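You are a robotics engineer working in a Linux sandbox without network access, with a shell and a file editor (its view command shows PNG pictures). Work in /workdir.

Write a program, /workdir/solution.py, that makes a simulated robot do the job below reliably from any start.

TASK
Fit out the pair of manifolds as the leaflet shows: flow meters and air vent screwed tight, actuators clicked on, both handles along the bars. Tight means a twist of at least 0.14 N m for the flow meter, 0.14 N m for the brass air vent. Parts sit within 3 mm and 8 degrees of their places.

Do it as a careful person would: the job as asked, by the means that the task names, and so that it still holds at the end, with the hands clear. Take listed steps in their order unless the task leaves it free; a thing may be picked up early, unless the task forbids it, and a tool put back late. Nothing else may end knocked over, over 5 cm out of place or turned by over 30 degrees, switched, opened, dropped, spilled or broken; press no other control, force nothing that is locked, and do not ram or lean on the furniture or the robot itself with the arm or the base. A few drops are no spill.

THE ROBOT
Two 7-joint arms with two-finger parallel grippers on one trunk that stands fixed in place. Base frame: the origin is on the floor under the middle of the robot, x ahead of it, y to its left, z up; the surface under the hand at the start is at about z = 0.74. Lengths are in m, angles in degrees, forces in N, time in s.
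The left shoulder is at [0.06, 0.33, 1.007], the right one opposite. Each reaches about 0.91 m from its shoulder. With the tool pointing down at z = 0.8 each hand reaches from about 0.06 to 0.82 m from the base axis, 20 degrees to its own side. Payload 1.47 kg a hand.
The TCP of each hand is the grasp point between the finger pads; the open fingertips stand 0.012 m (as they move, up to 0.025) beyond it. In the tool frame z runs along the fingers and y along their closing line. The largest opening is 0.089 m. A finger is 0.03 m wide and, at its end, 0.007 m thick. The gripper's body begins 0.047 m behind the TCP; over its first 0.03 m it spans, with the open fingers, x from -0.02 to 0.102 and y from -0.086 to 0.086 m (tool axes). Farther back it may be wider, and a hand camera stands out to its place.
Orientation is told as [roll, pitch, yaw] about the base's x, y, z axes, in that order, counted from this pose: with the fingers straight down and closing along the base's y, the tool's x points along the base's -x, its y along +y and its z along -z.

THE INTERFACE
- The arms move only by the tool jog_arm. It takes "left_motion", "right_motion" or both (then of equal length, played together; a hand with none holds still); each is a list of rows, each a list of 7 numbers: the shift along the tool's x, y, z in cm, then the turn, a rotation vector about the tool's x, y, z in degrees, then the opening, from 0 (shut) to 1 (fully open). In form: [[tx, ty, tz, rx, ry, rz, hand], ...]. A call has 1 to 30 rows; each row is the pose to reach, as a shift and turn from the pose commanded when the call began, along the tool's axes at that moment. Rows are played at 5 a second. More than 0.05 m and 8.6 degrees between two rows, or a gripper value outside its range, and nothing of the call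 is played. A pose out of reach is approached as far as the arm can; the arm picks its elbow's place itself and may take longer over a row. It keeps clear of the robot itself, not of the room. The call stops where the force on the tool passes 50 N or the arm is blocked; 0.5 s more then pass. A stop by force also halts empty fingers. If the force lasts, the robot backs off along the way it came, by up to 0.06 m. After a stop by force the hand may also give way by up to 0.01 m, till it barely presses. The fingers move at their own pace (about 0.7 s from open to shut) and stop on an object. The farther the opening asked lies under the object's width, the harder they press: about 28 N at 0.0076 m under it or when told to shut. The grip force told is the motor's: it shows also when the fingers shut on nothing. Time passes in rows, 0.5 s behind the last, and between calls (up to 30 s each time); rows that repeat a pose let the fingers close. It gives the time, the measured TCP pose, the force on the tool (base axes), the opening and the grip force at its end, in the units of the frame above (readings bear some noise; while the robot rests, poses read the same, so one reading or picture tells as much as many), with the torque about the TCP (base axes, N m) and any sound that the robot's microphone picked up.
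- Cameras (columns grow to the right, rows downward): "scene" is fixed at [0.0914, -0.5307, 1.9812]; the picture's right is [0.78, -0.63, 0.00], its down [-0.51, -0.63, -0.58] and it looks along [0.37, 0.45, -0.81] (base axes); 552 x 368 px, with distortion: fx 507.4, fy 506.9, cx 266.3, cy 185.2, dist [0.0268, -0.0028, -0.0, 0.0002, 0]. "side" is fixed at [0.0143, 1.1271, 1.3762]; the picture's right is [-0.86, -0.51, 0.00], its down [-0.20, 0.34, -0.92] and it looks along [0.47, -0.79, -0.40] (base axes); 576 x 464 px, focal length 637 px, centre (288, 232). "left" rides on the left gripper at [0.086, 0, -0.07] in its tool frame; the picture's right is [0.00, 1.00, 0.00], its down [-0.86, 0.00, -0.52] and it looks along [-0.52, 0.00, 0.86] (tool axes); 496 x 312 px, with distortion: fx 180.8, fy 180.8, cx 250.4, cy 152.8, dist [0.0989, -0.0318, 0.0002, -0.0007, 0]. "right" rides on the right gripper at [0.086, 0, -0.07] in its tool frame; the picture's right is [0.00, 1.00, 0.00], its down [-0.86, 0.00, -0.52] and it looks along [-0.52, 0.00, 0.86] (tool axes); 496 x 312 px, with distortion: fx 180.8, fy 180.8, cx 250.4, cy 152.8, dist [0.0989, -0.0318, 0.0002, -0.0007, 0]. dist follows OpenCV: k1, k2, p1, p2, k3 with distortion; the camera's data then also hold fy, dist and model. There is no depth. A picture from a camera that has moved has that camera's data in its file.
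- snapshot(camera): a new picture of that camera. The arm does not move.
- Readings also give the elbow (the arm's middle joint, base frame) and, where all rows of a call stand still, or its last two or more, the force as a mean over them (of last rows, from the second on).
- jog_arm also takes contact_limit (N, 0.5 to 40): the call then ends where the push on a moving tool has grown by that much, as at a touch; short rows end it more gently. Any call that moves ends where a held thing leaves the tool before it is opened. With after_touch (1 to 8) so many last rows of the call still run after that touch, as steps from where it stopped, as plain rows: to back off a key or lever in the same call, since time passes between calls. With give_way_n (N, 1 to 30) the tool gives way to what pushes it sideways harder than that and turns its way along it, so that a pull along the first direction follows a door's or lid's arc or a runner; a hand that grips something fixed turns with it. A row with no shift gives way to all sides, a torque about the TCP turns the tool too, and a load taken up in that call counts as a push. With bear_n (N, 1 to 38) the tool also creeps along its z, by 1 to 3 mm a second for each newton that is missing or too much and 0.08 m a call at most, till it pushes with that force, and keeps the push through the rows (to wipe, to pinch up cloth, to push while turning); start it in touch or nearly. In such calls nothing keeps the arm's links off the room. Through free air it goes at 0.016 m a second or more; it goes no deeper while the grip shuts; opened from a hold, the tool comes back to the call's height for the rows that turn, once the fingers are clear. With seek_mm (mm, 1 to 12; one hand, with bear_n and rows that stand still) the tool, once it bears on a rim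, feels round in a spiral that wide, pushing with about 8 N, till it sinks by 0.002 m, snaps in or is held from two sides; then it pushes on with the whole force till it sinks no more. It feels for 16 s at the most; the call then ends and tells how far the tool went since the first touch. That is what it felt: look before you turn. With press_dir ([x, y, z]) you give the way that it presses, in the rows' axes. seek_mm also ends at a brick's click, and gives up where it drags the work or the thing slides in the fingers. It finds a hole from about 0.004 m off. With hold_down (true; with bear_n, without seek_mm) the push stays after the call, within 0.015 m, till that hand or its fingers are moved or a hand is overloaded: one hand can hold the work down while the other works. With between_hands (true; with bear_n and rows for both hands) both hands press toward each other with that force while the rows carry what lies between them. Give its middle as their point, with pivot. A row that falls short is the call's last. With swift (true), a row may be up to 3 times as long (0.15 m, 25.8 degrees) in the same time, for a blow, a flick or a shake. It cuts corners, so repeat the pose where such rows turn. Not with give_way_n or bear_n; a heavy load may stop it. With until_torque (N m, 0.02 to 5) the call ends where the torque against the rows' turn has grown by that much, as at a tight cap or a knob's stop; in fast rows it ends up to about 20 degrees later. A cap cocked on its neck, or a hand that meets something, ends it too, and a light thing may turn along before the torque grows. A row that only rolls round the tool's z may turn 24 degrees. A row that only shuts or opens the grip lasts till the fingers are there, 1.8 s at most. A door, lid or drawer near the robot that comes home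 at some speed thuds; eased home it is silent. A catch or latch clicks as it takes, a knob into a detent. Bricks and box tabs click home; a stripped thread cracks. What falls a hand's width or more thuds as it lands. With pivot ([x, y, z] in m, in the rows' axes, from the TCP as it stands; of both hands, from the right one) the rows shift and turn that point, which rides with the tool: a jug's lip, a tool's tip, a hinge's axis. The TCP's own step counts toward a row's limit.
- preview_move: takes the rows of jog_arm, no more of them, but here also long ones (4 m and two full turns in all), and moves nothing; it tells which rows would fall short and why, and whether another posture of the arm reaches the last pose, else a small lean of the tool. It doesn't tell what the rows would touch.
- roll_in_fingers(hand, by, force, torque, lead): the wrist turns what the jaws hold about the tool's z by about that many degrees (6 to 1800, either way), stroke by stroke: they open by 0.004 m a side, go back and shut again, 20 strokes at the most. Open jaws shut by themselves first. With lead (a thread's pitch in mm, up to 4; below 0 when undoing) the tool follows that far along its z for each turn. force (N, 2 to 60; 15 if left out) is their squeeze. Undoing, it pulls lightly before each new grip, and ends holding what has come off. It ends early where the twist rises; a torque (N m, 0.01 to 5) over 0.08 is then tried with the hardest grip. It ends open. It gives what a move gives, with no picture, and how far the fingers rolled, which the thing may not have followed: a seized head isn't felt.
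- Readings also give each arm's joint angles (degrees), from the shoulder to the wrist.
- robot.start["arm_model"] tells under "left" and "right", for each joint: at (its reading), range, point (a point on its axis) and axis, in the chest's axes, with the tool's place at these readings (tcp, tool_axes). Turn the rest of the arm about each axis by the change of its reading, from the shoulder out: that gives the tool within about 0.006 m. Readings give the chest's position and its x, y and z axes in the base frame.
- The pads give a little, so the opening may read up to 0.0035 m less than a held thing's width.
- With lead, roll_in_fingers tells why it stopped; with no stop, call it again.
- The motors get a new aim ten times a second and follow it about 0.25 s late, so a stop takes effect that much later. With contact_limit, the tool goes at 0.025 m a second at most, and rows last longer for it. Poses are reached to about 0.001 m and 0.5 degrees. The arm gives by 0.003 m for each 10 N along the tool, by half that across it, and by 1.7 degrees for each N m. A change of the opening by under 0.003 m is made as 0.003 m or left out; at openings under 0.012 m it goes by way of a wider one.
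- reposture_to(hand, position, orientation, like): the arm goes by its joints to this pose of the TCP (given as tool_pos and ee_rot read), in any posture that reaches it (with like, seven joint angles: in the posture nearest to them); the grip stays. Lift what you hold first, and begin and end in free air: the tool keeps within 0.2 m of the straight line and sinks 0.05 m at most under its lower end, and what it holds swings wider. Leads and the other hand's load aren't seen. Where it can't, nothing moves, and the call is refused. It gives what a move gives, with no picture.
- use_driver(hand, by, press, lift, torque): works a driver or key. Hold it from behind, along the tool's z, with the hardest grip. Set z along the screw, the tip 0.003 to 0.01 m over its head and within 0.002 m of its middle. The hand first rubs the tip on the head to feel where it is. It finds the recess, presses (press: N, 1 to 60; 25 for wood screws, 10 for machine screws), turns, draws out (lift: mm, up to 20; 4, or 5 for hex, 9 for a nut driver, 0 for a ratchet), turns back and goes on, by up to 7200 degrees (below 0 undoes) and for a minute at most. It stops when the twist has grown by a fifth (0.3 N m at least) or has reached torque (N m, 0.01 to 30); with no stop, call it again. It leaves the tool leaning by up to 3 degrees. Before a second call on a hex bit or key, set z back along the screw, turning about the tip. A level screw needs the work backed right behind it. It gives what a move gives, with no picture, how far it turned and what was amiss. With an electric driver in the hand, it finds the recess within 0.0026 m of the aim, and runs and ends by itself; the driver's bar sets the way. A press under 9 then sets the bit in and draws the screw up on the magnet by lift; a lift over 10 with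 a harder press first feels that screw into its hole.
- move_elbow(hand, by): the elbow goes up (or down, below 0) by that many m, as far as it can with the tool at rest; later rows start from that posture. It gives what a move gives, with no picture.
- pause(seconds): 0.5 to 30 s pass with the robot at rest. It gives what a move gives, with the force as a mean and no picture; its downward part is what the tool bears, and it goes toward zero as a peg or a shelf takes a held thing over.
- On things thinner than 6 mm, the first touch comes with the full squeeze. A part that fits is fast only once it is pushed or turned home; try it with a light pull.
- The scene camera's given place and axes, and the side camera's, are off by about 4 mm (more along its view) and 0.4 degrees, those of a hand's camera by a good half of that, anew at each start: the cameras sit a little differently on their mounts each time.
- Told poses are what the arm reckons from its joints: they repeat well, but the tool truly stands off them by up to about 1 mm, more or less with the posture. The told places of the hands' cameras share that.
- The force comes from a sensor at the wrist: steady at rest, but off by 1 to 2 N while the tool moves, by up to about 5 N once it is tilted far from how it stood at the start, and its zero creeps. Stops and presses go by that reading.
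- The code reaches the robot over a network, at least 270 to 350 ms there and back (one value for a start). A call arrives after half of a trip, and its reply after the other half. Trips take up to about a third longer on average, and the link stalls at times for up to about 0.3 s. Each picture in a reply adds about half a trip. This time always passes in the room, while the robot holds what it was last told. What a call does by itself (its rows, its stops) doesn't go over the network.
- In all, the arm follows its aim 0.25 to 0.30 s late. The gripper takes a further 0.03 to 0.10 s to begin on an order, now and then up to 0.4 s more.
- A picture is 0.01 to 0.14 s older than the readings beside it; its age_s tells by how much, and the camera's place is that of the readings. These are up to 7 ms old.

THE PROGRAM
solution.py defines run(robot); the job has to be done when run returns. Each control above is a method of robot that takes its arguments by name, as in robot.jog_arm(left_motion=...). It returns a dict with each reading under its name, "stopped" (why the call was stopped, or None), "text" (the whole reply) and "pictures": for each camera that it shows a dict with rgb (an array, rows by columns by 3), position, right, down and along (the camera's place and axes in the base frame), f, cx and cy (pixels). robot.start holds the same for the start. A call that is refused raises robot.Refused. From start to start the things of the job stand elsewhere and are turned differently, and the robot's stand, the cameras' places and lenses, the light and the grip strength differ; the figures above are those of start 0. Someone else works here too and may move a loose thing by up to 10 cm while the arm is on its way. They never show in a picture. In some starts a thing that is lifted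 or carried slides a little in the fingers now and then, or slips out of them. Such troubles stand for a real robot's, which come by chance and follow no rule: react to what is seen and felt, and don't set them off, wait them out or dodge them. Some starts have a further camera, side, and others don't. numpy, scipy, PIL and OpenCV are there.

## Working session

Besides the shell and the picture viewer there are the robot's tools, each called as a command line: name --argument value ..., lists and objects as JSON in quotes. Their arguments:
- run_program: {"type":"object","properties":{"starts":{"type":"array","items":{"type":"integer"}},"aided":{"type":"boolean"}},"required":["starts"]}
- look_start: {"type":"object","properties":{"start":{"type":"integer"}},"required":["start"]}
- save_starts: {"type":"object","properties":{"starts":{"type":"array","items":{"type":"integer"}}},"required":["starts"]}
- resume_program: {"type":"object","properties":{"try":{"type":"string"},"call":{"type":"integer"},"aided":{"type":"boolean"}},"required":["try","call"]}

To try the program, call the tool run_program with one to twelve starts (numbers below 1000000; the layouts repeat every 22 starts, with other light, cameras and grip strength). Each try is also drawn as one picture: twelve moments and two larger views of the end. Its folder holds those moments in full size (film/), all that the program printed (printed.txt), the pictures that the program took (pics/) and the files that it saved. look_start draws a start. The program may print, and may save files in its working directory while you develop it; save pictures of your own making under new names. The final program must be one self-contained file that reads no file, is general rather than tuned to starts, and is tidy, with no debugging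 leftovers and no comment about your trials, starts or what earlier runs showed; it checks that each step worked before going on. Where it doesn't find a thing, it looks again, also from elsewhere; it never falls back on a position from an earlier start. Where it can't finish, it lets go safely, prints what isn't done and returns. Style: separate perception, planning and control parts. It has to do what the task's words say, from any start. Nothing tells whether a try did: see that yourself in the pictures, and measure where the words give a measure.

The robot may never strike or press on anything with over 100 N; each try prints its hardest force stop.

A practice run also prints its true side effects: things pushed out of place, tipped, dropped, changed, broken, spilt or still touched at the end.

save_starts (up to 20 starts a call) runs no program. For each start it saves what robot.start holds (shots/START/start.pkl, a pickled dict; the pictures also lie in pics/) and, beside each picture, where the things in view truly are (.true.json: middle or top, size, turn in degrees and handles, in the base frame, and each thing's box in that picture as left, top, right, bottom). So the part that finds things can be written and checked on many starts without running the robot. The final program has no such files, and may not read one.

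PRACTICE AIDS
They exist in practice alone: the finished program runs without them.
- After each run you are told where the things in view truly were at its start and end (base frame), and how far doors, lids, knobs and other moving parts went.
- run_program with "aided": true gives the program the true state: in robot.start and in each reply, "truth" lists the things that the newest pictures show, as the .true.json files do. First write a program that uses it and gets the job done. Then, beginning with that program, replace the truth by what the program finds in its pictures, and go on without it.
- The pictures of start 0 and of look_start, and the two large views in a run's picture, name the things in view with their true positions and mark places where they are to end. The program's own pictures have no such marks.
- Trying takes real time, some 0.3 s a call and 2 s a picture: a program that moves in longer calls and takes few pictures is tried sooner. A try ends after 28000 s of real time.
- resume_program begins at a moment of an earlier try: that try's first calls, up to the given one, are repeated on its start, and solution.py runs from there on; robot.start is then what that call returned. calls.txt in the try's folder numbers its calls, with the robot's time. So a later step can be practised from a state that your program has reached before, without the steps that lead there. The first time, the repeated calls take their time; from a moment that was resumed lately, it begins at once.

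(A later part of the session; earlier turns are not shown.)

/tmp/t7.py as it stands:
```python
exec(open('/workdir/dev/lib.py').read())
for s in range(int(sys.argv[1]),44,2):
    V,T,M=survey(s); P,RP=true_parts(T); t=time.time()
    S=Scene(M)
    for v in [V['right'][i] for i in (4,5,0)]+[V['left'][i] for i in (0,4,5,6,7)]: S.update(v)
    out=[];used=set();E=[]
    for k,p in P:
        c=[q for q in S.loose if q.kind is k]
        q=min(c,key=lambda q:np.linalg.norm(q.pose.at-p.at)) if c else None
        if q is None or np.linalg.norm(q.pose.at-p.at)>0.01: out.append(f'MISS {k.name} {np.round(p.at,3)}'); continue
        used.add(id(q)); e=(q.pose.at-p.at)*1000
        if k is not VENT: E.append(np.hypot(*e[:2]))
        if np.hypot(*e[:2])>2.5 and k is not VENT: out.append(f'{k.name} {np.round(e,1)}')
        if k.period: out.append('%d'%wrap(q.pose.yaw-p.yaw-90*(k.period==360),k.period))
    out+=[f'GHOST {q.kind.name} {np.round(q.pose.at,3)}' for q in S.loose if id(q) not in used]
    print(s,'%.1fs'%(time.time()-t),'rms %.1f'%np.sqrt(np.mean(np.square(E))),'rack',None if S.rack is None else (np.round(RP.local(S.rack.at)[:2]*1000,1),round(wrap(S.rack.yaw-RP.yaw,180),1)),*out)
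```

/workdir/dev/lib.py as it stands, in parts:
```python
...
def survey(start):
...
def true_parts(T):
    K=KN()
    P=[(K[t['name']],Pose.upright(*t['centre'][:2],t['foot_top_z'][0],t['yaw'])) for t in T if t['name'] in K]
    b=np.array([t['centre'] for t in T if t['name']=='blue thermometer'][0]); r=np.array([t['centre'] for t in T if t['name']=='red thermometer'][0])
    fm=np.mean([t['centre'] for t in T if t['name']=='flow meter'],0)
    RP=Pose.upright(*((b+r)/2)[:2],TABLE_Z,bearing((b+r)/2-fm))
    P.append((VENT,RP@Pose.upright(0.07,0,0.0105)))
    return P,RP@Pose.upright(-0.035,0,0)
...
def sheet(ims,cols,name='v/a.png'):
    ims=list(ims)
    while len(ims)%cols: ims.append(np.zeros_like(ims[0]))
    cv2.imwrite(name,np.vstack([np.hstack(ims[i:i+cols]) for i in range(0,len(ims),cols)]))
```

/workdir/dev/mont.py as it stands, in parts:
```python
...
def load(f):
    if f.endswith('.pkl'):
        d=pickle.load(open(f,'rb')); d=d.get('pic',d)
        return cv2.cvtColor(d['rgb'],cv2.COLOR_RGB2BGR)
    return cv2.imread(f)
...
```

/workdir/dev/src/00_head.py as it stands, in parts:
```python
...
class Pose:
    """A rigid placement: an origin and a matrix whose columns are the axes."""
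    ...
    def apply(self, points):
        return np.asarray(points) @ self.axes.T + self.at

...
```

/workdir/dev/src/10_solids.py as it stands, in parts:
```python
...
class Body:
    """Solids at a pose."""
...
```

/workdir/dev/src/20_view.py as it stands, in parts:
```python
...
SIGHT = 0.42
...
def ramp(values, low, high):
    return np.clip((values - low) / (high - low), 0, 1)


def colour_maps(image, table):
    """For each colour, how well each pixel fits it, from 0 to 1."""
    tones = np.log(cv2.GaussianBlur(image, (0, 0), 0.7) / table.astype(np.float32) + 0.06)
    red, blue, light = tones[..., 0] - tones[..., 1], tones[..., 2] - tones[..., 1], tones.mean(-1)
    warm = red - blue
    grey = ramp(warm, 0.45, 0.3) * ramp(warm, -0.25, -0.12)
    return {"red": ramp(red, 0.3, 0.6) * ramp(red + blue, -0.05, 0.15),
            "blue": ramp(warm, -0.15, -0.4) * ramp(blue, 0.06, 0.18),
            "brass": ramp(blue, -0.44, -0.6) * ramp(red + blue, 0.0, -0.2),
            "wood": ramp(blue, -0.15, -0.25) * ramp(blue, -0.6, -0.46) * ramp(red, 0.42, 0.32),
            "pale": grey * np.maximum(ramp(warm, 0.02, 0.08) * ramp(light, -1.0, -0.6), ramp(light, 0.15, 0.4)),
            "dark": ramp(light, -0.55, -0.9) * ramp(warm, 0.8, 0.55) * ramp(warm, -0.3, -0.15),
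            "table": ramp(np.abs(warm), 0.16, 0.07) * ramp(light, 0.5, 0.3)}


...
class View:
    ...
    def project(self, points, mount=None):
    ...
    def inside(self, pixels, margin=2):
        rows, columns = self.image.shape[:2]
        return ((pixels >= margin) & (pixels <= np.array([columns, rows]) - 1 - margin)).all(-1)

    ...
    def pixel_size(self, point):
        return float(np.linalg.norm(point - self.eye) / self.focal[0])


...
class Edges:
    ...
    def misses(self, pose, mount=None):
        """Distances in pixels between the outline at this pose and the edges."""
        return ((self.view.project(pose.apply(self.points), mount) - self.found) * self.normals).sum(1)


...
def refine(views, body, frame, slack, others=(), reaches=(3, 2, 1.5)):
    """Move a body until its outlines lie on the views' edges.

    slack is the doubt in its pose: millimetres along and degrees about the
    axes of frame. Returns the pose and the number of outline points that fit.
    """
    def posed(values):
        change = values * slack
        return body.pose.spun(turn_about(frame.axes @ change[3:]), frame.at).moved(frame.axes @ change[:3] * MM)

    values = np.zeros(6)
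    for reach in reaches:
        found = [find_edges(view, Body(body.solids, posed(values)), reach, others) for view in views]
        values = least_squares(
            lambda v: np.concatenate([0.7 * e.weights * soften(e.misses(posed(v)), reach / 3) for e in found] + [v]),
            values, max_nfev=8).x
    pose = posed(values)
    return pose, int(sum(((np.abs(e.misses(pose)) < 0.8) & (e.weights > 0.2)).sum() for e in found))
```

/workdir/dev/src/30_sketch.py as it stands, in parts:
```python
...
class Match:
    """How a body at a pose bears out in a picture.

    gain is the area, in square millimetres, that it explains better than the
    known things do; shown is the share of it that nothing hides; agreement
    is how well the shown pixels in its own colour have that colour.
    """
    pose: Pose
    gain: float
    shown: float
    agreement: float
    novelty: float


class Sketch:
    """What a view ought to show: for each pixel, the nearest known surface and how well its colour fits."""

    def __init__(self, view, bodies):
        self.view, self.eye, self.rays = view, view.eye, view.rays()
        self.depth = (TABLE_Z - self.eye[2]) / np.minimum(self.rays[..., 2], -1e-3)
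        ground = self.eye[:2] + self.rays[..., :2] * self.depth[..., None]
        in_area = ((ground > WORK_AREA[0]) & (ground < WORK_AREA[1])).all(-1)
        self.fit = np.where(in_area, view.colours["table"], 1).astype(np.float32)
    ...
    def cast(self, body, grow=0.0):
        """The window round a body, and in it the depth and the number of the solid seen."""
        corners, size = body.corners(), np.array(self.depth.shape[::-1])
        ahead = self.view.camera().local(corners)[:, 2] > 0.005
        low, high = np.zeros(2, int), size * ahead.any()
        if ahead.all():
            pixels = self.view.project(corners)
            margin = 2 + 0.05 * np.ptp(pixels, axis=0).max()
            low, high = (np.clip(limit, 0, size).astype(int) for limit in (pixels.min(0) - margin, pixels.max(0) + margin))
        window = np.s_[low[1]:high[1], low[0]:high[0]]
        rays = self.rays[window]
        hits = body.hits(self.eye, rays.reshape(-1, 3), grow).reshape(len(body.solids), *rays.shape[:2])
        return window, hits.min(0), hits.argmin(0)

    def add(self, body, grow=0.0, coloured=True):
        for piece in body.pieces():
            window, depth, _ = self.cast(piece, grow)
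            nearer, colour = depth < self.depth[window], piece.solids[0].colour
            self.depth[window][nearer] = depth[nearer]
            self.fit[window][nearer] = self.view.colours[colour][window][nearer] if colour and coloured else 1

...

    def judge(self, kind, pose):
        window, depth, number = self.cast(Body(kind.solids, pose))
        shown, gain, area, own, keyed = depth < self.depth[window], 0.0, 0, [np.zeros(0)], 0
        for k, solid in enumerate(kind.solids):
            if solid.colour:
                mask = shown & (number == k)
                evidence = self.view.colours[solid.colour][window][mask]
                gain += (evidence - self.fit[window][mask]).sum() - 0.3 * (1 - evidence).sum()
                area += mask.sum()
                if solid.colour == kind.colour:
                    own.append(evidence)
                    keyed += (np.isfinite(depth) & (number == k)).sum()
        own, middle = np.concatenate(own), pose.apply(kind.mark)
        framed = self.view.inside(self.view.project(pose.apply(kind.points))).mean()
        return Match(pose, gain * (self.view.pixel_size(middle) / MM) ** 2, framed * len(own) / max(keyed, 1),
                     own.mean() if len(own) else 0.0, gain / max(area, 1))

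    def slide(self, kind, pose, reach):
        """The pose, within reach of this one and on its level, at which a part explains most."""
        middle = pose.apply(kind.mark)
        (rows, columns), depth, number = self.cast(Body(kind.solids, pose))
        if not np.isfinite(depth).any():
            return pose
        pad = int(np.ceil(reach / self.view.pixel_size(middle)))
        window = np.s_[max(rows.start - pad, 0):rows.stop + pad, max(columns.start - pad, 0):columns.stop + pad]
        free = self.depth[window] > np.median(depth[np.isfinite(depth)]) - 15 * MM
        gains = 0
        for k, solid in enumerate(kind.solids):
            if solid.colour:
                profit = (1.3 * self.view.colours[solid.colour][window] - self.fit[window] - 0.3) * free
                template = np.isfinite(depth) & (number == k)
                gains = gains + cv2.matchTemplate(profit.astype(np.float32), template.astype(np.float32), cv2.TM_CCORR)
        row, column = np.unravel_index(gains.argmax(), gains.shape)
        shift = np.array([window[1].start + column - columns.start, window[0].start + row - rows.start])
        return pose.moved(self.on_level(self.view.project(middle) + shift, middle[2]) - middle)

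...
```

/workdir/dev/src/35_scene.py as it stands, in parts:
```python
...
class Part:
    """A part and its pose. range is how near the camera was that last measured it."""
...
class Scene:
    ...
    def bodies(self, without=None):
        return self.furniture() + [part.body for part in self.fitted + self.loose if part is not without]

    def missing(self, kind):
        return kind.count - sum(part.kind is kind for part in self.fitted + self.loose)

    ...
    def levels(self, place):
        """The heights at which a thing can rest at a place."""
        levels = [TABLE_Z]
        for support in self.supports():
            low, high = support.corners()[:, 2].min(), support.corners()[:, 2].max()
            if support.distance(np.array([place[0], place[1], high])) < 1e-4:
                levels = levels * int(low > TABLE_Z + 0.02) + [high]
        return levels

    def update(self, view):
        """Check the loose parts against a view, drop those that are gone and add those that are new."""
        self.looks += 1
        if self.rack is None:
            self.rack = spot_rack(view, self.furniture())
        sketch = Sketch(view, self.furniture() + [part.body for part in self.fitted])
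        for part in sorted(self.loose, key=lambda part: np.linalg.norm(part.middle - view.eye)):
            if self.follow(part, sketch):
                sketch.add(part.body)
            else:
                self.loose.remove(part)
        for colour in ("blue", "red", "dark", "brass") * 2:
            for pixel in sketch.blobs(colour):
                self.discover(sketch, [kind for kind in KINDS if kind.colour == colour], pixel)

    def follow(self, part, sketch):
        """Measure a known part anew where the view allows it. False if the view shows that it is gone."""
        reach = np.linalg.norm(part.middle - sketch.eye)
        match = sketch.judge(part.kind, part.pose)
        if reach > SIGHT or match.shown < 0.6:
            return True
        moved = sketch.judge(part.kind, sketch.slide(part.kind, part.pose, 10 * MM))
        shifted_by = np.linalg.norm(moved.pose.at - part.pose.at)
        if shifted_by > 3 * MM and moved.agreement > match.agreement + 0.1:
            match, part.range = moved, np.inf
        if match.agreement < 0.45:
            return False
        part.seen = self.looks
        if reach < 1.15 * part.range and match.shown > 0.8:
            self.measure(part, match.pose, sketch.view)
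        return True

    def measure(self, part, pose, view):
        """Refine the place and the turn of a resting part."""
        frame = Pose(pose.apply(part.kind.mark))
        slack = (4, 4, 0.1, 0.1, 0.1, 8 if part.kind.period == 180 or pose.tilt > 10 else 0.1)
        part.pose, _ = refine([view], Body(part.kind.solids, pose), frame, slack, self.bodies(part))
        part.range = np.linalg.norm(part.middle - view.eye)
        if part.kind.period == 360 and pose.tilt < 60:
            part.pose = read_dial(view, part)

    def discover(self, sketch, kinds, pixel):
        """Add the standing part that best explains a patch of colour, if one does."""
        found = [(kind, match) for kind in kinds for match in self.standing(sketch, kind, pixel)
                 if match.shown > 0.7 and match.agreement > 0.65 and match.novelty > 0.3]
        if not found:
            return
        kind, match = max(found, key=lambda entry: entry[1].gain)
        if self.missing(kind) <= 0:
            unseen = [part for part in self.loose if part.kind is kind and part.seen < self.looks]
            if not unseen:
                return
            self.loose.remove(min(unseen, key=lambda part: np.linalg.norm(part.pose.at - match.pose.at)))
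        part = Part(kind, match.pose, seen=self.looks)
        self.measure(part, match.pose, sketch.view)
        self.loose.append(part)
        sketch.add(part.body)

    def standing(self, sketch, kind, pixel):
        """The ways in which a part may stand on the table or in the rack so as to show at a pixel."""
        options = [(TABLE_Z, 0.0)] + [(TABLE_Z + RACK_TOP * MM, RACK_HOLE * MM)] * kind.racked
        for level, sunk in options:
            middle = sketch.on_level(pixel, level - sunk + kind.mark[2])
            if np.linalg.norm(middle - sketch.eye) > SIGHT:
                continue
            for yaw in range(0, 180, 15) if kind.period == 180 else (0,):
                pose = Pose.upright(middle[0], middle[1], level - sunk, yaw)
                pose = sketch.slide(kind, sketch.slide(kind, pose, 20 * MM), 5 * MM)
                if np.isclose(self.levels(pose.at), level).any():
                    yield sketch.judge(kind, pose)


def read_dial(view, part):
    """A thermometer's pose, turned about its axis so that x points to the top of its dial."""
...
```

```bash
cd /workdir; python3 - <<'E'
s=open('dev/src/35_scene.py').read()
s=s.replace("high])) < 1e-4:","high])) < MM:").replace("np.isclose(self.levels(pose.at), level).any()","np.isclose(self.levels(pose.at), level, atol=2 * MM).any()")
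s=s.replace("match.novelty > 0.3]","match.novelty > 0.3 and match.spill < 0.35]")
s=s.replace("        part = Part(kind, match.pose, seen=self.looks)\n","        part = Part(kind, match.pose, seen=self.looks); part.m = match\n")
open('dev/src/35_scene.py','w').write(s)
s=open('dev/src/30_sketch.py').read()
a=s.index('    def judge'); b=s.index('    def slide')
s=s[:a]+'''    def judge(self, kind, pose):
        middle, colours = pose.apply(kind.mark), self.view.colours
        window, depth, number = self.cast(Body(kind.solids, pose))
        covered, shown = np.isfinite(depth), depth < self.depth[window]
        if not shown.any():
            return Match(pose)
        evidence, counted, own = np.zeros(depth.shape), np.zeros_like(shown), np.zeros_like(shown)
        for k, solid in enumerate(kind.solids):
            if solid.colour:
                mask = covered & (number == k)
                evidence[mask] = colours[solid.colour][window][mask]
                counted |= mask & shown
                own |= mask & (solid.colour == kind.colour)
        profit = (1.3 * evidence - self.fit[window] - 0.3)[counted]
        halo = (cv2.dilate(covered.astype(np.uint8), np.ones((9, 9))) > cv2.dilate(covered.astype(np.uint8), np.ones((3, 3))))
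        framed = self.view.inside(self.view.project(pose.apply(kind.points))).mean()
        return Match(pose, gain=profit.sum() * (self.view.pixel_size(middle) / MM) ** 2,
                     novelty=profit.sum() / max(counted.sum(), 1),
                     shown=framed * (own & shown).sum() / max(own.sum(), 1),
                     agreement=evidence[own & shown].sum() / max((own & shown).sum(), 1),
                     spill=(colours[kind.colour] * (self.fit < 1))[window][halo].sum() / max(halo.sum(), 1))

'''+s[b:]
s=s.replace("margin = 2 + 0.05","margin = 4 + 0.05")
s=s.replace('''    gain is the area, in square millimetres, that it explains better than the
    known things do; shown is the share of it that nothing hides; agreement
    is how well the shown pixels in its own colour have that colour.
    """
    pose: Pose
    gain: float
    shown: float
    agreement: float
    novelty: float
''','''    gain is the area, in square millimetres, that it explains better than the
    known things do, and novelty that area's share of the whole. Of its pieces
    in its own colour, shown is the share that nothing hides and agreement the
    share that has the colour. spill is how much of that colour lies round it.
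    """
    pose: Pose
    gain: float = 0.0
    novelty: float = 0.0
    shown: float = 0.0
    agreement: float = 0.0
    spill: float = 0.0
''')
open('dev/src/30_sketch.py','w').write(s)
s=open('/tmp/t7.py').read()
s=s.replace("used.add(id(q));","used.add(id(q)); A.setdefault(k.name,[]).append([q.m.novelty,q.m.agreement,q.m.spill]);").replace("for s in range","A={}\nfor s in range",1)
s=s.replace("{np.round(q.pose.at,3)}' for q","{np.round(q.pose.at,3)} {np.round([q.m.novelty,q.m.agreement,q.m.spill],2)}' for q")
s+="for k in A: print(k,np.round(np.min(A[k],0),2),np.round(np.median(A[k],0),2),np.round(np.max(A[k],0),2))\n"
open('/tmp/t7.py','w').write(s)
E
export OMP_NUM_THREADS=1; (python3 /tmp/t7.py 22 > /tmp/o22 2>&1 & python3 /tmp/t7.py 23 > /tmp/o23 2>&1; wait); cat /tmp/o22 /tmp/o23 | sed 's/rack (array([^)]*), [^)]*)//'
```

```text
22 3.5s rms 1.1  0 0 MISS blue thermometer [ 0.674 -0.269  0.75 ] 0 MISS flow meter [ 0.54  -0.254  0.751] MISS flow meter [ 0.605 -0.261  0.751] MISS flow meter [ 0.532 -0.324  0.751] MISS flow meter [ 0.597 -0.331  0.751]
24 4.1s rms 1.3  1 0 MISS blue thermometer [ 0.676 -0.264  0.75 ] 0 MISS flow meter [ 0.542 -0.277  0.751] MISS flow meter [ 0.607 -0.271  0.751] MISS flow meter [ 0.549 -0.347  0.751] MISS flow meter [ 0.614 -0.34   0.751] GHOST flow meter [ 0.794 -0.109  0.74 ] [0.52 0.74 0.25] GHOST flow meter [0.797 0.13  0.74 ] [0.31 0.66 0.24] GHOST flow meter [0.802 0.173 0.74 ] [0.33 0.76 0.13]
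26 3.6s rms 1.3  0 0 MISS blue thermometer [ 0.643 -0.301  0.75 ] 0 MISS flow meter [ 0.576 -0.281  0.751]
28 3.5s rms 0.7  1 0 MISS blue thermometer [ 0.603 -0.297  0.75 ] 0 MISS flow meter [ 0.486 -0.364  0.751] MISS flow meter [ 0.542 -0.332  0.751] MISS flow meter [ 0.52  -0.425  0.751] MISS flow meter [ 0.577 -0.393  0.751]
30 3.7s rms 1.7  lock ring [ 2.3 -1.1  0. ] 0 1 MISS blue thermometer [ 0.64  -0.319  0.75 ] 0 MISS flow meter [ 0.505 -0.325  0.751] MISS flow meter [ 0.57  -0.322  0.751] MISS flow meter [ 0.508 -0.395  0.751] MISS flow meter [ 0.573 -0.392  0.751]
32 3.4s rms 0.8  2 0 MISS blue thermometer [ 0.735 -0.297  0.75 ] 0 MISS flow meter [ 0.608 -0.343  0.751] MISS flow meter [ 0.669 -0.321  0.751] MISS flow meter [ 0.631 -0.409  0.751] MISS flow meter [ 0.693 -0.387  0.751]
34 3.5s rms 1.5  1 0 MISS blue thermometer [ 0.654 -0.373  0.75 ] 0 MISS flow meter [ 0.523 -0.339  0.751] MISS flow meter [ 0.586 -0.355  0.751] MISS flow meter [ 0.505 -0.407  0.751] MISS flow meter [ 0.568 -0.423  0.751]
36 3.5s rms 0.8  2 0 MISS blue thermometer [ 0.632 -0.2    0.75 ] 0 MISS flow meter [ 0.497 -0.192  0.751] MISS flow meter [ 0.562 -0.196  0.751] MISS flow meter [ 0.493 -0.262  0.751] MISS flow meter [ 0.558 -0.265  0.751]
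38 3.0s rms 0.8  0 0 MISS blue thermometer [ 0.835 -0.298  0.75 ] 0 MISS flow meter [ 0.701 -0.371  0.751] MISS flow meter [ 0.766 -0.37   0.751] MISS air vent [ 0.905 -0.331  0.75 ] GHOST air vent [ 0.891 -0.331  0.75 ] [0.48 0.79 0.01]
40 3.2s rms 1.0  0 0 MISS blue thermometer [ 0.605 -0.376  0.75 ] -1 MISS flow meter [ 0.476 -0.335  0.751] MISS flow meter [ 0.455 -0.402  0.751] MISS flow meter [ 0.517 -0.421  0.751]
42 3.8s rms 1.3  MISS red thermometer [ 0.595 -0.342  0.75 ] red handle [ 1.7 -3.1 -0. ] -10 MISS blue thermometer [ 0.612 -0.274  0.75 ] 0 MISS flow meter [ 0.481 -0.242  0.751] MISS flow meter [ 0.544 -0.258  0.751] MISS flow meter [ 0.464 -0.31   0.751] MISS flow meter [ 0.527 -0.326  0.751]
lock ring [0.73 0.79 0.  ] [0.9  0.92 0.  ] [0.97 0.97 0.04]
red thermometer [0.8  0.66 0.  ] [0.84 0.74 0.  ] [0.88 0.85 0.  ]
red handle [0.51 0.7  0.  ] [0.87 0.9  0.02] [0.94 0.95 0.04]
blue handle [0.86 0.91 0.01] [0.92 0.94 0.02] [0.96 0.97 0.04]
actuator [0.45 0.73 0.  ] [0.67 0.84 0.  ] [0.84 0.96 0.  ]
air vent [0.67 0.91 0.  ] [0.74 0.95 0.01] [0.77 0.97 0.06]
flow meter [0.34 0.65 0.  ] [0.39 0.72 0.  ] [0.5  0.78 0.  ]
23 3.6s rms 0.8  2 0 MISS blue thermometer [ 0.726 -0.287  0.75 ] 0 MISS flow meter [ 0.602 -0.34   0.751] MISS flow meter [ 0.662 -0.314  0.751] MISS flow meter [ 0.63  -0.404  0.751] MISS flow meter [ 0.69  -0.379  0.751]
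25 3.3s rms 0.8  1 1 MISS blue thermometer [ 0.663 -0.251  0.75 ] 0
27 4.1s rms 0.8  1 0 MISS blue thermometer [ 0.682 -0.243  0.75 ] 0 MISS flow meter [ 0.548 -0.228  0.751] MISS flow meter [ 0.612 -0.235  0.751] MISS flow meter [ 0.54  -0.297  0.751] MISS flow meter [ 0.604 -0.304  0.751]
29 3.4s rms 0.9  -1 0 MISS blue thermometer [ 0.75  -0.276  0.75 ] 0
31 3.4s rms 1.2  1 0 MISS blue thermometer [ 0.67  -0.284  0.75 ] 0 MISS flow meter [ 0.549 -0.345  0.751] MISS flow meter [ 0.607 -0.315  0.751] MISS flow meter [ 0.581 -0.407  0.751] MISS flow meter [ 0.639 -0.378  0.751]
33 3.4s rms 0.8  MISS red thermometer [ 0.61  -0.367  0.75 ] 0 MISS blue thermometer [ 0.644 -0.306  0.75 ] 0 MISS flow meter [ 0.527 -0.24   0.751] MISS flow meter [ 0.583 -0.271  0.751] MISS flow meter [ 0.492 -0.301  0.751] MISS flow meter [ 0.549 -0.332  0.751]
35 3.7s rms 1.0  MISS red thermometer [ 0.617 -0.23   0.75 ] 0 MISS blue thermometer [ 0.616 -0.16   0.75 ] 0 MISS flow meter [ 0.481 -0.161  0.751] MISS flow meter [ 0.546 -0.161  0.751] MISS flow meter [ 0.482 -0.231  0.751]
37 3.7s rms 0.7  0 0 MISS blue thermometer [ 0.678 -0.322  0.75 ] 0 MISS flow meter [ 0.549 -0.285  0.751] MISS flow meter [ 0.611 -0.303  0.751] MISS flow meter [ 0.529 -0.352  0.751] MISS flow meter [ 0.592 -0.37   0.751]
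39 3.3s rms 1.1  MISS red thermometer [ 0.703 -0.373  0.75 ] 0 MISS blue thermometer [ 0.688 -0.305  0.75 ] 0 MISS flow meter [ 0.556 -0.332  0.751] MISS flow meter [ 0.62  -0.319  0.751] MISS flow meter [ 0.57  -0.401  0.751] MISS flow meter [ 0.634 -0.387  0.751]
41 3.4s rms 1.0  2 0 MISS blue thermometer [ 0.613 -0.262  0.75 ] 0 MISS flow meter [ 0.482 -0.228  0.751] MISS flow meter [ 0.465 -0.296  0.751] MISS flow meter [ 0.528 -0.312  0.751]
43 3.4s rms 1.0  0 1 MISS blue thermometer [ 0.659 -0.329  0.75 ] -1 MISS flow meter [ 0.529 -0.292  0.751] MISS flow meter [ 0.592 -0.31   0.751] MISS flow meter [ 0.51  -0.359  0.751] MISS flow meter [ 0.572 -0.377  0.751]
lock ring [0.72 0.78 0.  ] [0.84 0.87 0.01] [0.96 0.97 0.04]
red thermometer [0.8  0.68 0.  ] [0.85 0.74 0.  ] [0.89 0.87 0.  ]
red handle [0.77 0.83 0.  ] [0.9  0.92 0.01] [0.93 0.95 0.03]
blue handle [0.81 0.86 0.  ] [0.89 0.92 0.03] [0.95 0.97 0.04]
actuator [0.32 0.71 0.  ] [0.64 0.84 0.  ] [0.86 0.91 0.  ]
air vent [0.38 0.8  0.  ] [0.69 0.91 0.  ] [0.82 0.97 0.05]
flow meter [0.31 0.66 0.  ] [0.42 0.71 0.  ] [0.52 0.78 0.01]
```

```bash
cd /workdir; cat > /tmp/t8.py <<'E'
exec(open('/workdir/dev/lib.py').read())
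ims=[]
for s,i in ((22,5),(36,4),(41,5)):
    V,T,M=survey(s); P,RP=true_parts(T); v=V['right'][i]
    c=v.project(RP.at).astype(int); w=np.s_[max(0,c[1]-95):max(0,c[1]-95)+190,c[0]-70:c[0]+70]
    C=v.colours
    ims+=[cv2.resize(x[w],None,fx=2.6,fy=2.6,interpolation=cv2.INTER_NEAREST) for x in [(255*(v.image/255)**.75).astype(np.uint8)[...,::-1],(np.dstack([C['blue'],C['dark'],C['red']])*255).astype(np.uint8),(np.dstack([C['pale'],C['wood'],C['brass']])*255).astype(np.uint8)]]
sheet([ims[i] for i in (0,1,2,3,4,5)],6)
E
python3 /tmp/t8.py
```

```text
(no output)
```

View /workdir/v/a.png

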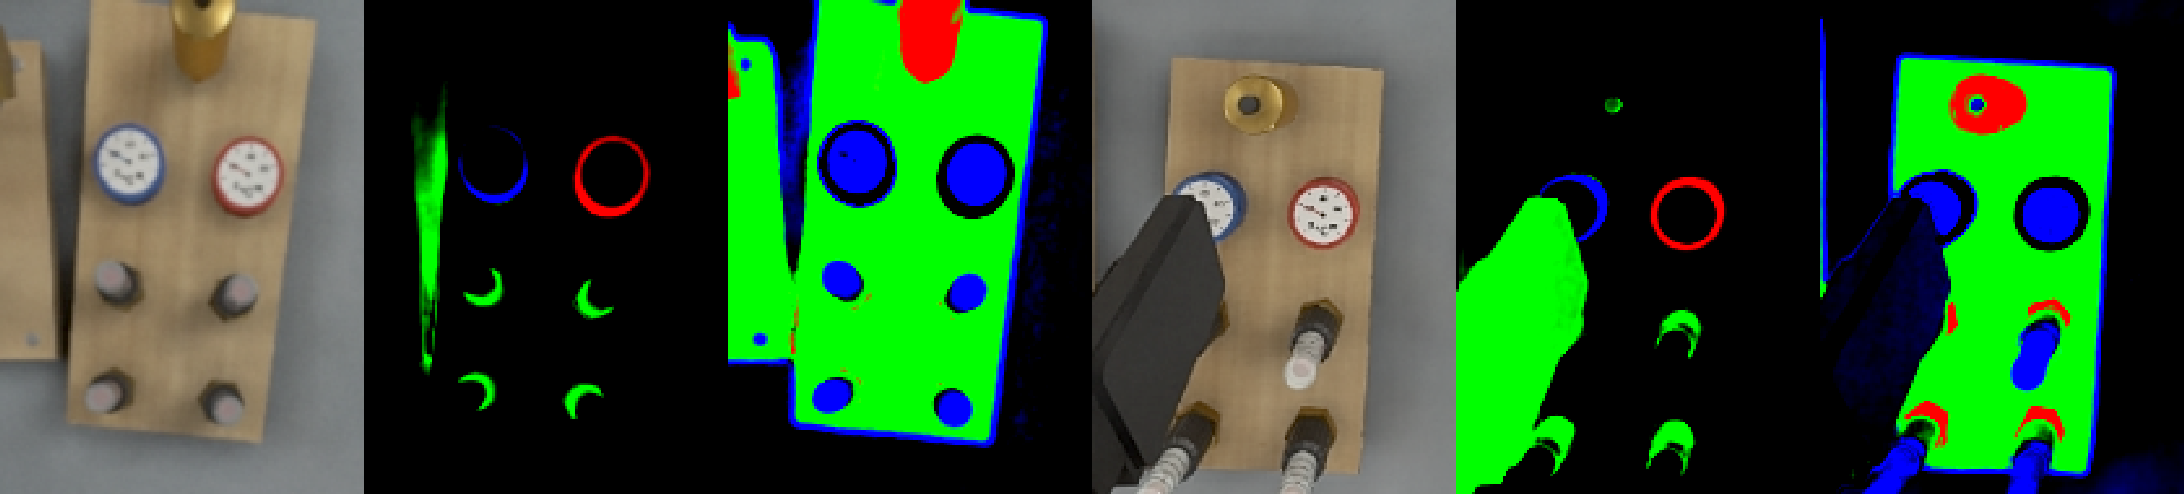

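```bash
cd /workdir; python3 - <<'E'
s=open('dev/src/20_view.py').read()
s=s.replace('''"blue": ramp(warm, -0.15, -0.4) * ramp(blue, 0.06, 0.18),''','''"blue": ramp(warm, -0.06, -0.26) * ramp(blue, 0.03, 0.13),''')
s=s.replace('''"dark": ramp(light, -0.55, -0.9) * ramp(warm, 0.8, 0.55) * ramp(warm, -0.3, -0.15),''','''"dark": ramp(light, -0.3, -0.7) * ramp(warm, 0.72, 0.52) * ramp(warm, -0.15, 0.0),''')
s=s.replace("cv2.GaussianBlur(image, (0, 0), 0.7)","cv2.GaussianBlur(image, (0, 0), 0.6)")
open('dev/src/20_view.py','w').write(s)
s=open('dev/src/30_sketch.py').read()
s=s.replace('''        halo = (cv2.dilate(covered.astype(np.uint8), np.ones((9, 9))) > cv2.dilate(covered.astype(np.uint8), np.ones((3, 3))))
''','''        halo = widen(covered, 4) > widen(covered, 1)
''')
s=s.replace("agreement=evidence[own & shown].sum()","agreement=widen(colours[kind.colour][window], 1)[own & shown].sum()")
s=s.replace('''class Sketch:''','''def widen(image, pixels):
    return cv2.dilate(image.astype(np.float32), np.ones((2 * pixels + 1, 2 * pixels + 1)))


class Sketch:''')
open('dev/src/30_sketch.py','w').write(s)
E
export OMP_NUM_THREADS=1; (python3 /tmp/t7.py 22 > /tmp/o22 2>&1 & python3 /tmp/t7.py 23 > /tmp/o23 2>&1; wait); cat /tmp/o22 /tmp/o23 | sed 's/rack (array([^)]*), [^)]*)//'
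```

```text
22 3.8s rms 1.1  0 0 0 0
24 4.3s rms 1.2  0 0 -1 0
26 3.6s rms 1.2  -1 0 1 0
28 3.7s rms 0.8  1 0 1 0
30 3.8s rms 1.8  0 1 0 0 flow meter [ 2.5 -0.7 -0.5] flow meter [ 2.4 -0.8 -0.5]
32 3.6s rms 1.1  2 0 0 0
34 3.6s rms 1.8  1 0 2 0 flow meter [ 2.7  0.6 -0.5]
36 3.6s rms 0.7  2 0 -1 0
38 3.2s rms 0.7  0 0 0 0 MISS air vent [ 0.905 -0.331  0.75 ] GHOST air vent [ 0.891 -0.331  0.75 ] [0.48 0.89 0.01]
40 3.2s rms 0.9  0 0 -1 -1 MISS flow meter [ 0.455 -0.402  0.751]
42 3.9s rms 1.4  -4 red handle [ 1.7 -3.2 -0. ] -10 MISS blue thermometer [ 0.612 -0.274  0.75 ] 0 MISS flow meter [ 0.464 -0.31   0.751]
lock ring [0.75 0.96 0.  ] [0.9 1.  0. ] [0.97 1.   0.04]
red thermometer [0.77 0.78 0.  ] [0.83 0.95 0.  ] [0.89 1.   0.  ]
red handle [0.48 0.84 0.  ] [0.87 0.99 0.02] [0.94 1.   0.05]
blue thermometer [0.61 0.69 0.  ] [0.81 0.96 0.  ] [0.86 1.   0.  ]
blue handle [0.94 1.   0.04] [0.97 1.   0.05] [1.  1.  0.1]
flow meter [0.32 0.74 0.  ] [0.42 0.94 0.  ] [0.62 0.99 0.  ]
actuator [0.48 1.   0.  ] [0.7 1.  0. ] [0.88 1.   0.  ]
air vent [0.69 0.98 0.  ] [0.77 1.   0.  ] [0.8  1.   0.06]
23 4.3s rms 0.8  5 0 1 0 MISS flow meter [ 0.602 -0.34   0.751] GHOST flow meter [0.907 0.669 0.74 ] [0.5  0.69 0.15]
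25 3.6s rms 0.8  0 1 1 0
27 4.0s rms 0.8  0 0 0 0 MISS flow meter [ 0.612 -0.235  0.751] MISS flow meter [ 0.54  -0.297  0.751] GHOST flow meter [0.747 0.686 0.74 ] [0.4  0.98 0.34] GHOST flow meter [0.72  0.688 0.74 ] [0.35 1.   0.18]
29 3.7s rms 1.0  -1 0 -1 0 MISS flow meter [ 0.68  -0.287  0.751] GHOST flow meter [0.906 0.663 0.74 ] [0.34 0.72 0.13]
31 3.5s rms 1.1  0 0 -1 0 MISS flow meter [ 0.607 -0.315  0.751] GHOST flow meter [0.767 0.656 0.74 ] [0.59 0.76 0.28]
33 3.7s rms 1.1  -1 0 0 0
35 4.3s rms 0.9  MISS lock ring [0.646 0.486 0.74 ] -1 MISS red handle [0.599 0.592 0.74 ] 0 0 MISS flow meter [ 0.481 -0.161  0.751] MISS flow meter [ 0.546 -0.161  0.751] GHOST red handle [0.652 0.489 0.74 ] [0.41 0.79 0.02]
37 4.2s rms 0.7  0 0 1 0 MISS flow meter [ 0.549 -0.285  0.751]
39 3.6s rms 1.0  -1 0 1 0 MISS flow meter [ 0.62  -0.319  0.751] MISS flow meter [ 0.57  -0.401  0.751]
41 3.6s rms 1.2  2 0 -1 0
43 3.9s rms 1.0  0 0 0 -1
lock ring [0.72 0.93 0.  ] [0.85 1.   0.01] [0.97 1.   0.04]
red thermometer [0.74 0.71 0.  ] [0.86 0.97 0.  ] [0.9 1.  0. ]
red handle [0.78 0.97 0.  ] [0.91 0.99 0.01] [0.93 1.   0.03]
blue thermometer [0.64 0.67 0.  ] [0.78 0.96 0.  ] [0.85 1.   0.  ]
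blue handle [0.88 0.99 0.01] [0.96 1.   0.08] [0.99 1.   0.12]
actuator [0.37 0.99 0.  ] [0.67 1.   0.  ] [0.87 1.   0.  ]
flow meter [0.3 0.8 0. ] [0.43 0.92 0.  ] [0.55 0.99 0.01]
air vent [0.42 0.89 0.  ] [0.7  0.99 0.  ] [0.81 1.   0.05]
```

```bash
cd /workdir; python3 - <<'E'
s=open('dev/src/35_scene.py').read()
a=s.index('    def follow'); b=s.index('    def standing')
s=s[:a]+'''    def follow(self, part, sketch):
        """Measure a known part anew where the view allows it. False if the view shows that it is gone."""
        reach = np.linalg.norm(part.middle - sketch.eye)
        match = sketch.judge(part.kind, part.pose)
        if reach > SIGHT or match.shown < 0.6:
            return True
        slid = sketch.judge(part.kind, sketch.slide(part.kind, part.pose, 8 * MM))
        if np.linalg.norm(slid.pose.at - part.pose.at) > 3 * MM and slid.novelty > match.novelty + 0.15:
            match, part.range = slid, np.inf
        if match.agreement < 0.5 or match.novelty < 0.05:
            return False
        part.seen = self.looks
        if reach < 1.15 * part.range and match.shown > 0.8:
            _, rival = self.explain(sketch, part.kind.colour, sketch.view.project(part.middle))
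            if rival.gain > 1.25 * match.gain and rival.novelty > match.novelty and rival.shown > 0.7:
                return False
            self.measure(part, match.pose, sketch.view)
        return True

    def measure(self, part, pose, view):
        """Refine the place and the turn of a resting part. Returns the share of its outline that fits."""
        slack = (4, 4, 0.1, 0.1, 0.1, 8 if part.kind.period == 180 or pose.tilt > 10 else 0.1)
        frame = Pose(pose.apply(part.kind.mark))
        part.pose, share = refine([view], Body(part.kind.solids, pose), frame, slack, self.bodies(part))
        part.range = np.linalg.norm(part.middle - view.eye)
        if part.kind.period == 360 and pose.tilt < 60:
            part.pose = read_dial(view, part)
        return share

    def explain(self, sketch, colour, pixel):
        """The kind of standing part, and its match, that best explains a colour at a pixel."""
        options = [(kind, match) for kind in KINDS if kind.colour == colour for match in self.standing(sketch, kind, pixel)]
        return max(options, key=lambda option: option[1].gain, default=(None, Match(ORIGIN)))

    def discover(self, sketch, colour, pixel):
        """Add the standing part that makes a patch of colour, if one does."""
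        kind, match = self.explain(sketch, colour, pixel)
        if match.shown < 0.7 or match.agreement < 0.6 or match.novelty < 0.15 or match.spill > 0.25:
            return
        part = Part(kind, match.pose, seen=self.looks); part.m = match
        match.share = self.measure(part, match.pose, sketch.view)
        if match.share < 0.0:
            return
        if self.missing(kind) <= 0:
            unseen = [other for other in self.loose if other.kind is kind and other.seen < self.looks]
            if not unseen:
                return
            self.loose.remove(min(unseen, key=lambda other: np.linalg.norm(other.pose.at - part.pose.at)))
        self.loose.append(part)
        sketch.add(part.body)

'''+s[b:]
s=s.replace("self.discover(sketch, [kind for kind in KINDS if kind.colour == colour], pixel)","self.discover(sketch, colour, pixel)")
open('dev/src/35_scene.py','w').write(s)
s=open('dev/src/20_view.py').read()
s=s.replace("Returns the pose and the number of outline points that fit.","Returns the pose and the share of the outline points that fit.")
s=s.replace("    return pose, int(sum(((np.abs(e.misses(pose)) < 0.8) & (e.weights > 0.2)).sum() for e in found))","    fits = np.concatenate([(np.abs(e.misses(pose)) < 0.8) & (e.weights > 0.2) for e in found])\n    return pose, fits.sum() / max(len(fits), 10)")
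open('dev/src/20_view.py','w').write(s)
s=open('/tmp/t7.py').read()
s=s.replace("q.m.spill]","q.m.spill,q.m.share]")
open('/tmp/t7.py','w').write(s)
E
export OMP_NUM_THREADS=1; (python3 /tmp/t7.py 22 > /tmp/o22 2>&1 & python3 /tmp/t7.py 23 > /tmp/o23 2>&1; wait); cat /tmp/o22 /tmp/o23 | sed 's/rack (array([^)]*), [^)]*)//'
```

```text
22 4.9s rms 1.1  0 0 0 0 MISS flow meter [ 0.54  -0.254  0.751]
24 5.5s rms 1.2  0 0 -1 0
26 4.9s rms 1.2  -1 0 1 0
28 4.8s rms 0.7  1 0 1 0 MISS flow meter [ 0.542 -0.332  0.751] GHOST flow meter [0.907 0.661 0.74 ] [0.31 0.62 0.14 0.06]
30 4.9s rms 1.8  0 1 0 0 flow meter [ 2.5 -0.7 -0.5] flow meter [ 2.4 -0.8 -0.5]
32 4.7s rms 1.0  2 0 0 0 MISS flow meter [ 0.669 -0.321  0.751] GHOST flow meter [0.903 0.662 0.74 ] [0.33 0.6  0.1  0.24]
34 4.7s rms 1.7  1 0 2 0 MISS flow meter [ 0.523 -0.339  0.751] MISS flow meter [ 0.586 -0.355  0.751] GHOST flow meter [0.864 0.607 0.74 ] [0.24 0.63 0.1  0.13] GHOST flow meter [0.901 0.643 0.74 ] [0.26 0.62 0.12 0.12]
36 4.4s rms 0.7  2 0 -1 0
38 3.8s rms 0.8  0 0 0 0 MISS flow meter [ 0.7   -0.301  0.751] MISS flow meter [ 0.765 -0.3    0.751] MISS air vent [ 0.905 -0.331  0.75 ] GHOST air vent [ 0.891 -0.331  0.75 ] [0.48 0.89 0.01 0.32] GHOST flow meter [0.903 0.661 0.74 ] [0.22 0.64 0.15 0.21] GHOST flow meter [0.873 0.643 0.74 ] [0.19 0.65 0.21 0.24]
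40 4.5s rms 1.7  0 0 -1 -1 MISS flow meter [ 0.476 -0.335  0.751] MISS flow meter [ 0.538 -0.355  0.751] flow meter [-4.3 -3.2 -0.5] MISS flow meter [ 0.517 -0.421  0.751] GHOST flow meter [0.865 0.619 0.74 ] [0.26 0.65 0.24 0.16] GHOST flow meter [0.897 0.646 0.74 ] [0.34 0.75 0.15 0.06] GHOST flow meter [0.865 0.595 0.74 ] [0.35 0.74 0.06 0.11]
42 4.5s rms 1.0  -4 0 0 0
lock ring [0.75 0.96 0.   0.74] [0.9  1.   0.   0.93] [0.97 1.   0.04 1.  ]
red thermometer [0.77 0.78 0.   0.93] [0.83 0.95 0.   1.  ] [0.89 1.   0.   1.  ]
red handle [0.75 0.95 0.   0.49] [0.88 0.99 0.02 0.78] [0.94 1.   0.05 0.9 ]
blue thermometer [0.61 0.6  0.   0.95] [0.81 0.95 0.   1.  ] [0.86 1.   0.   1.  ]
blue handle [0.94 1.   0.04 0.68] [0.97 1.   0.05 0.77] [1.  1.  0.1 0.9]
actuator [0.36 1.   0.   0.88] [0.69 1.   0.   1.  ] [0.88 1.   0.   1.  ]
flow meter [0.21 0.74 0.   0.77] [0.4  0.93 0.   0.89] [0.62 0.99 0.   0.95]
air vent [0.69 0.98 0.   0.67] [0.77 1.   0.   0.88] [0.8  1.   0.06 0.95]
23 5.4s rms 0.8  5 0 1 0 MISS flow meter [ 0.602 -0.34   0.751] MISS flow meter [ 0.662 -0.314  0.751] MISS flow meter [ 0.69  -0.379  0.751] GHOST flow meter [0.907 0.669 0.74 ] [0.5  0.69 0.15 0.09] GHOST flow meter [0.874 0.639 0.74 ] [0.26 0.61 0.1  0.21] GHOST flow meter [0.913 0.651 0.74 ] [0.29 0.64 0.08 0.14]
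25 4.8s rms 0.8  0 1 1 0 MISS flow meter [ 0.593 -0.253  0.751] GHOST flow meter [0.729 0.639 0.74 ] [0.2  0.76 0.24 0.11]
27 4.9s rms 1.0  0 0 0 0
29 4.5s rms 1.0  -1 0 -1 0 MISS flow meter [ 0.616 -0.297  0.751] MISS flow meter [ 0.68  -0.287  0.751] GHOST flow meter [0.906 0.663 0.74 ] [0.34 0.72 0.13 0.21] GHOST flow meter [0.917 0.639 0.74 ] [0.27 0.62 0.08 0.18]
31 4.2s rms 1.2  0 0 -1 0
33 4.8s rms 1.1  -1 0 0 0
35 4.8s rms 0.8  -1 0 MISS blue thermometer [ 0.616 -0.16   0.75 ] 0
37 5.2s rms 0.8  0 0 1 0 MISS flow meter [ 0.611 -0.303  0.751] MISS air vent [ 0.736 -0.375  0.75 ] GHOST flow meter [0.911 0.664 0.74 ] [0.24 0.66 0.1  0.12] GHOST air vent [0.463 0.661 0.74 ] [0.15 0.69 0.21 0.17]
39 4.6s rms 1.1  0 0 1 0 MISS flow meter [ 0.62  -0.319  0.751] GHOST flow meter [0.902 0.658 0.74 ] [0.21 0.63 0.1  0.21]
41 4.7s rms 1.2  2 0 -1 0
43 4.7s rms 1.0  0 0 0 -1
lock ring [0.72 0.93 0.   0.53] [0.85 1.   0.01 0.91] [0.97 1.   0.04 1.  ]
red thermometer [0.71 0.61 0.   1.  ] [0.86 0.97 0.   1.  ] [0.9 1.  0.  1. ]
red handle [0.78 0.97 0.   0.65] [0.9  0.99 0.01 0.76] [0.93 1.   0.03 0.9 ]
blue thermometer [0.69 0.67 0.   0.91] [0.79 0.97 0.   1.  ] [0.85 1.   0.   1.  ]
blue handle [0.88 0.99 0.01 0.65] [0.96 1.   0.08 0.73] [0.99 1.   0.12 0.81]
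actuator [0.21 0.99 0.   0.75] [0.66 1.   0.   1.  ] [0.87 1.   0.   1.  ]
flow meter [0.17 0.79 0.   0.71] [0.36 0.92 0.   0.88] [0.55 0.99 0.   0.98]
air vent [0.42 0.89 0.   0.8 ] [0.69 0.99 0.   0.85] [0.81 1.   0.05 0.93]
```

```bash
cd /workdir; sed -i 's/if match.share < 0.0:/if match.share < 0.45:/; s/match.agreement < 0.6 or match.novelty < 0.15/match.agreement < 0.45 or match.novelty < 0.12/; s/if match.agreement < 0.5 or match.novelty < 0.05/if match.agreement < 0.4 or match.novelty < 0.05/' dev/src/35_scene.py
export OMP_NUM_THREADS=1; (python3 /tmp/t7.py 22 > /tmp/o22 2>&1 & python3 /tmp/t7.py 23 > /tmp/o23 2>&1; wait); cat /tmp/o22 /tmp/o23 | sed 's/rack (array([^)]*), [^)]*)//' | grep -E "MISS|GHOST|\[ ?-?[0-9].[0-9] "; python3 -c "
import pickle,numpy as np
d=pickle.load(open('shots/0/start.pkl','rb'))
m=d['arm_model']
for k,v in m['right'].items(): print(k,v)
print([k for k in d])
"
```

```text
22 4.8s rms 1.1  0 0 0 0 MISS flow meter [ 0.54  -0.254  0.751]
30 4.8s rms 1.8  0 1 0 0 flow meter [ 2.5 -0.7 -0.5] flow meter [ 2.4 -0.8 -0.5]
34 4.7s rms 1.8  1 0 2 0 flow meter [ 2.7  0.6 -0.5]
38 3.8s rms 0.7  0 0 0 0 MISS air vent [ 0.905 -0.331  0.75 ]
40 4.4s rms 1.6  0 0 -1 -1 flow meter [-4.3 -3.2 -0.5]
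lock ring [0.75 0.96 0.   0.74] [0.9  1.   0.   0.93] [0.97 1.   0.04 1.  ]
flow meter [0.14 0.74 0.   0.77] [0.4  0.93 0.   0.87] [0.62 0.99 0.   0.95]
air vent [0.69 0.98 0.   0.67] [0.77 1.   0.   0.88] [0.8  1.   0.06 0.95]
23 5.2s rms 0.8  5 0 1 0 MISS flow meter [ 0.602 -0.34   0.751]
red thermometer [0.71 0.61 0.   1.  ] [0.86 0.97 0.   1.  ] [0.9 1.  0.  1. ]
red handle [0.78 0.97 0.   0.65] [0.9  0.99 0.01 0.76] [0.93 1.   0.03 0.9 ]
air vent [0.42 0.89 0.   0.8 ] [0.7  0.99 0.   0.85] [0.81 1.   0.05 0.93]
at [84.21, -22.23, -50.26, 116.77, -17.27, 78.29, -140.33]
range [[-175.0, 175.0], [-116.0, 118.0], [-175.0, 175.0], [-3.0, 181.0], [-175.0, 175.0], [-95.0, 178.0], [-175.0, 175.0]]
point [[0.06, -0.33, 0.0], [0.06, -0.33, 0.0], [0.0488, -0.4403, 0.2712], [0.0921, -0.4134, 0.2839], [0.3763, -0.2072, 0.2875], [0.3763, -0.2072, 0.2875], [0.4349, -0.1585, 0.1907]]
axis [[0.0, 0.0, 1.0], [-0.9949, 0.1008, 0.0], [-0.0381, -0.3764, 0.9257], [-0.5643, 0.7726, 0.2909], [0.7534, 0.626, -0.2011], [-0.6391, 0.7692, 0.0001], [0.0014, 0.0013, -1.0]]
slides [False, False, False, False, False, False, False]
tcp [0.4351, -0.1583, 0.0409]
tool_axes [[-1.0, -0.0009, -0.0014], [-0.0009, 1.0, 0.0013], [0.0014, 0.0013, -1.0]]
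['stopped', 'text', 'time', 'left_tool_pos', 'left_ee_rot', 'left_ft_force', 'left_wrist_torque', 'left_opening', 'left_grasp_force', 'left_joint angles', 'left_elbow', 'right_tool_pos', 'right_ee_rot', 'right_ft_force', 'right_wrist_torque', 'right_opening', 'right_grasp_force', 'right_joint angles', 'right_elbow', 'chest position', 'chest axes', 'pictures', 'arm_model']
```

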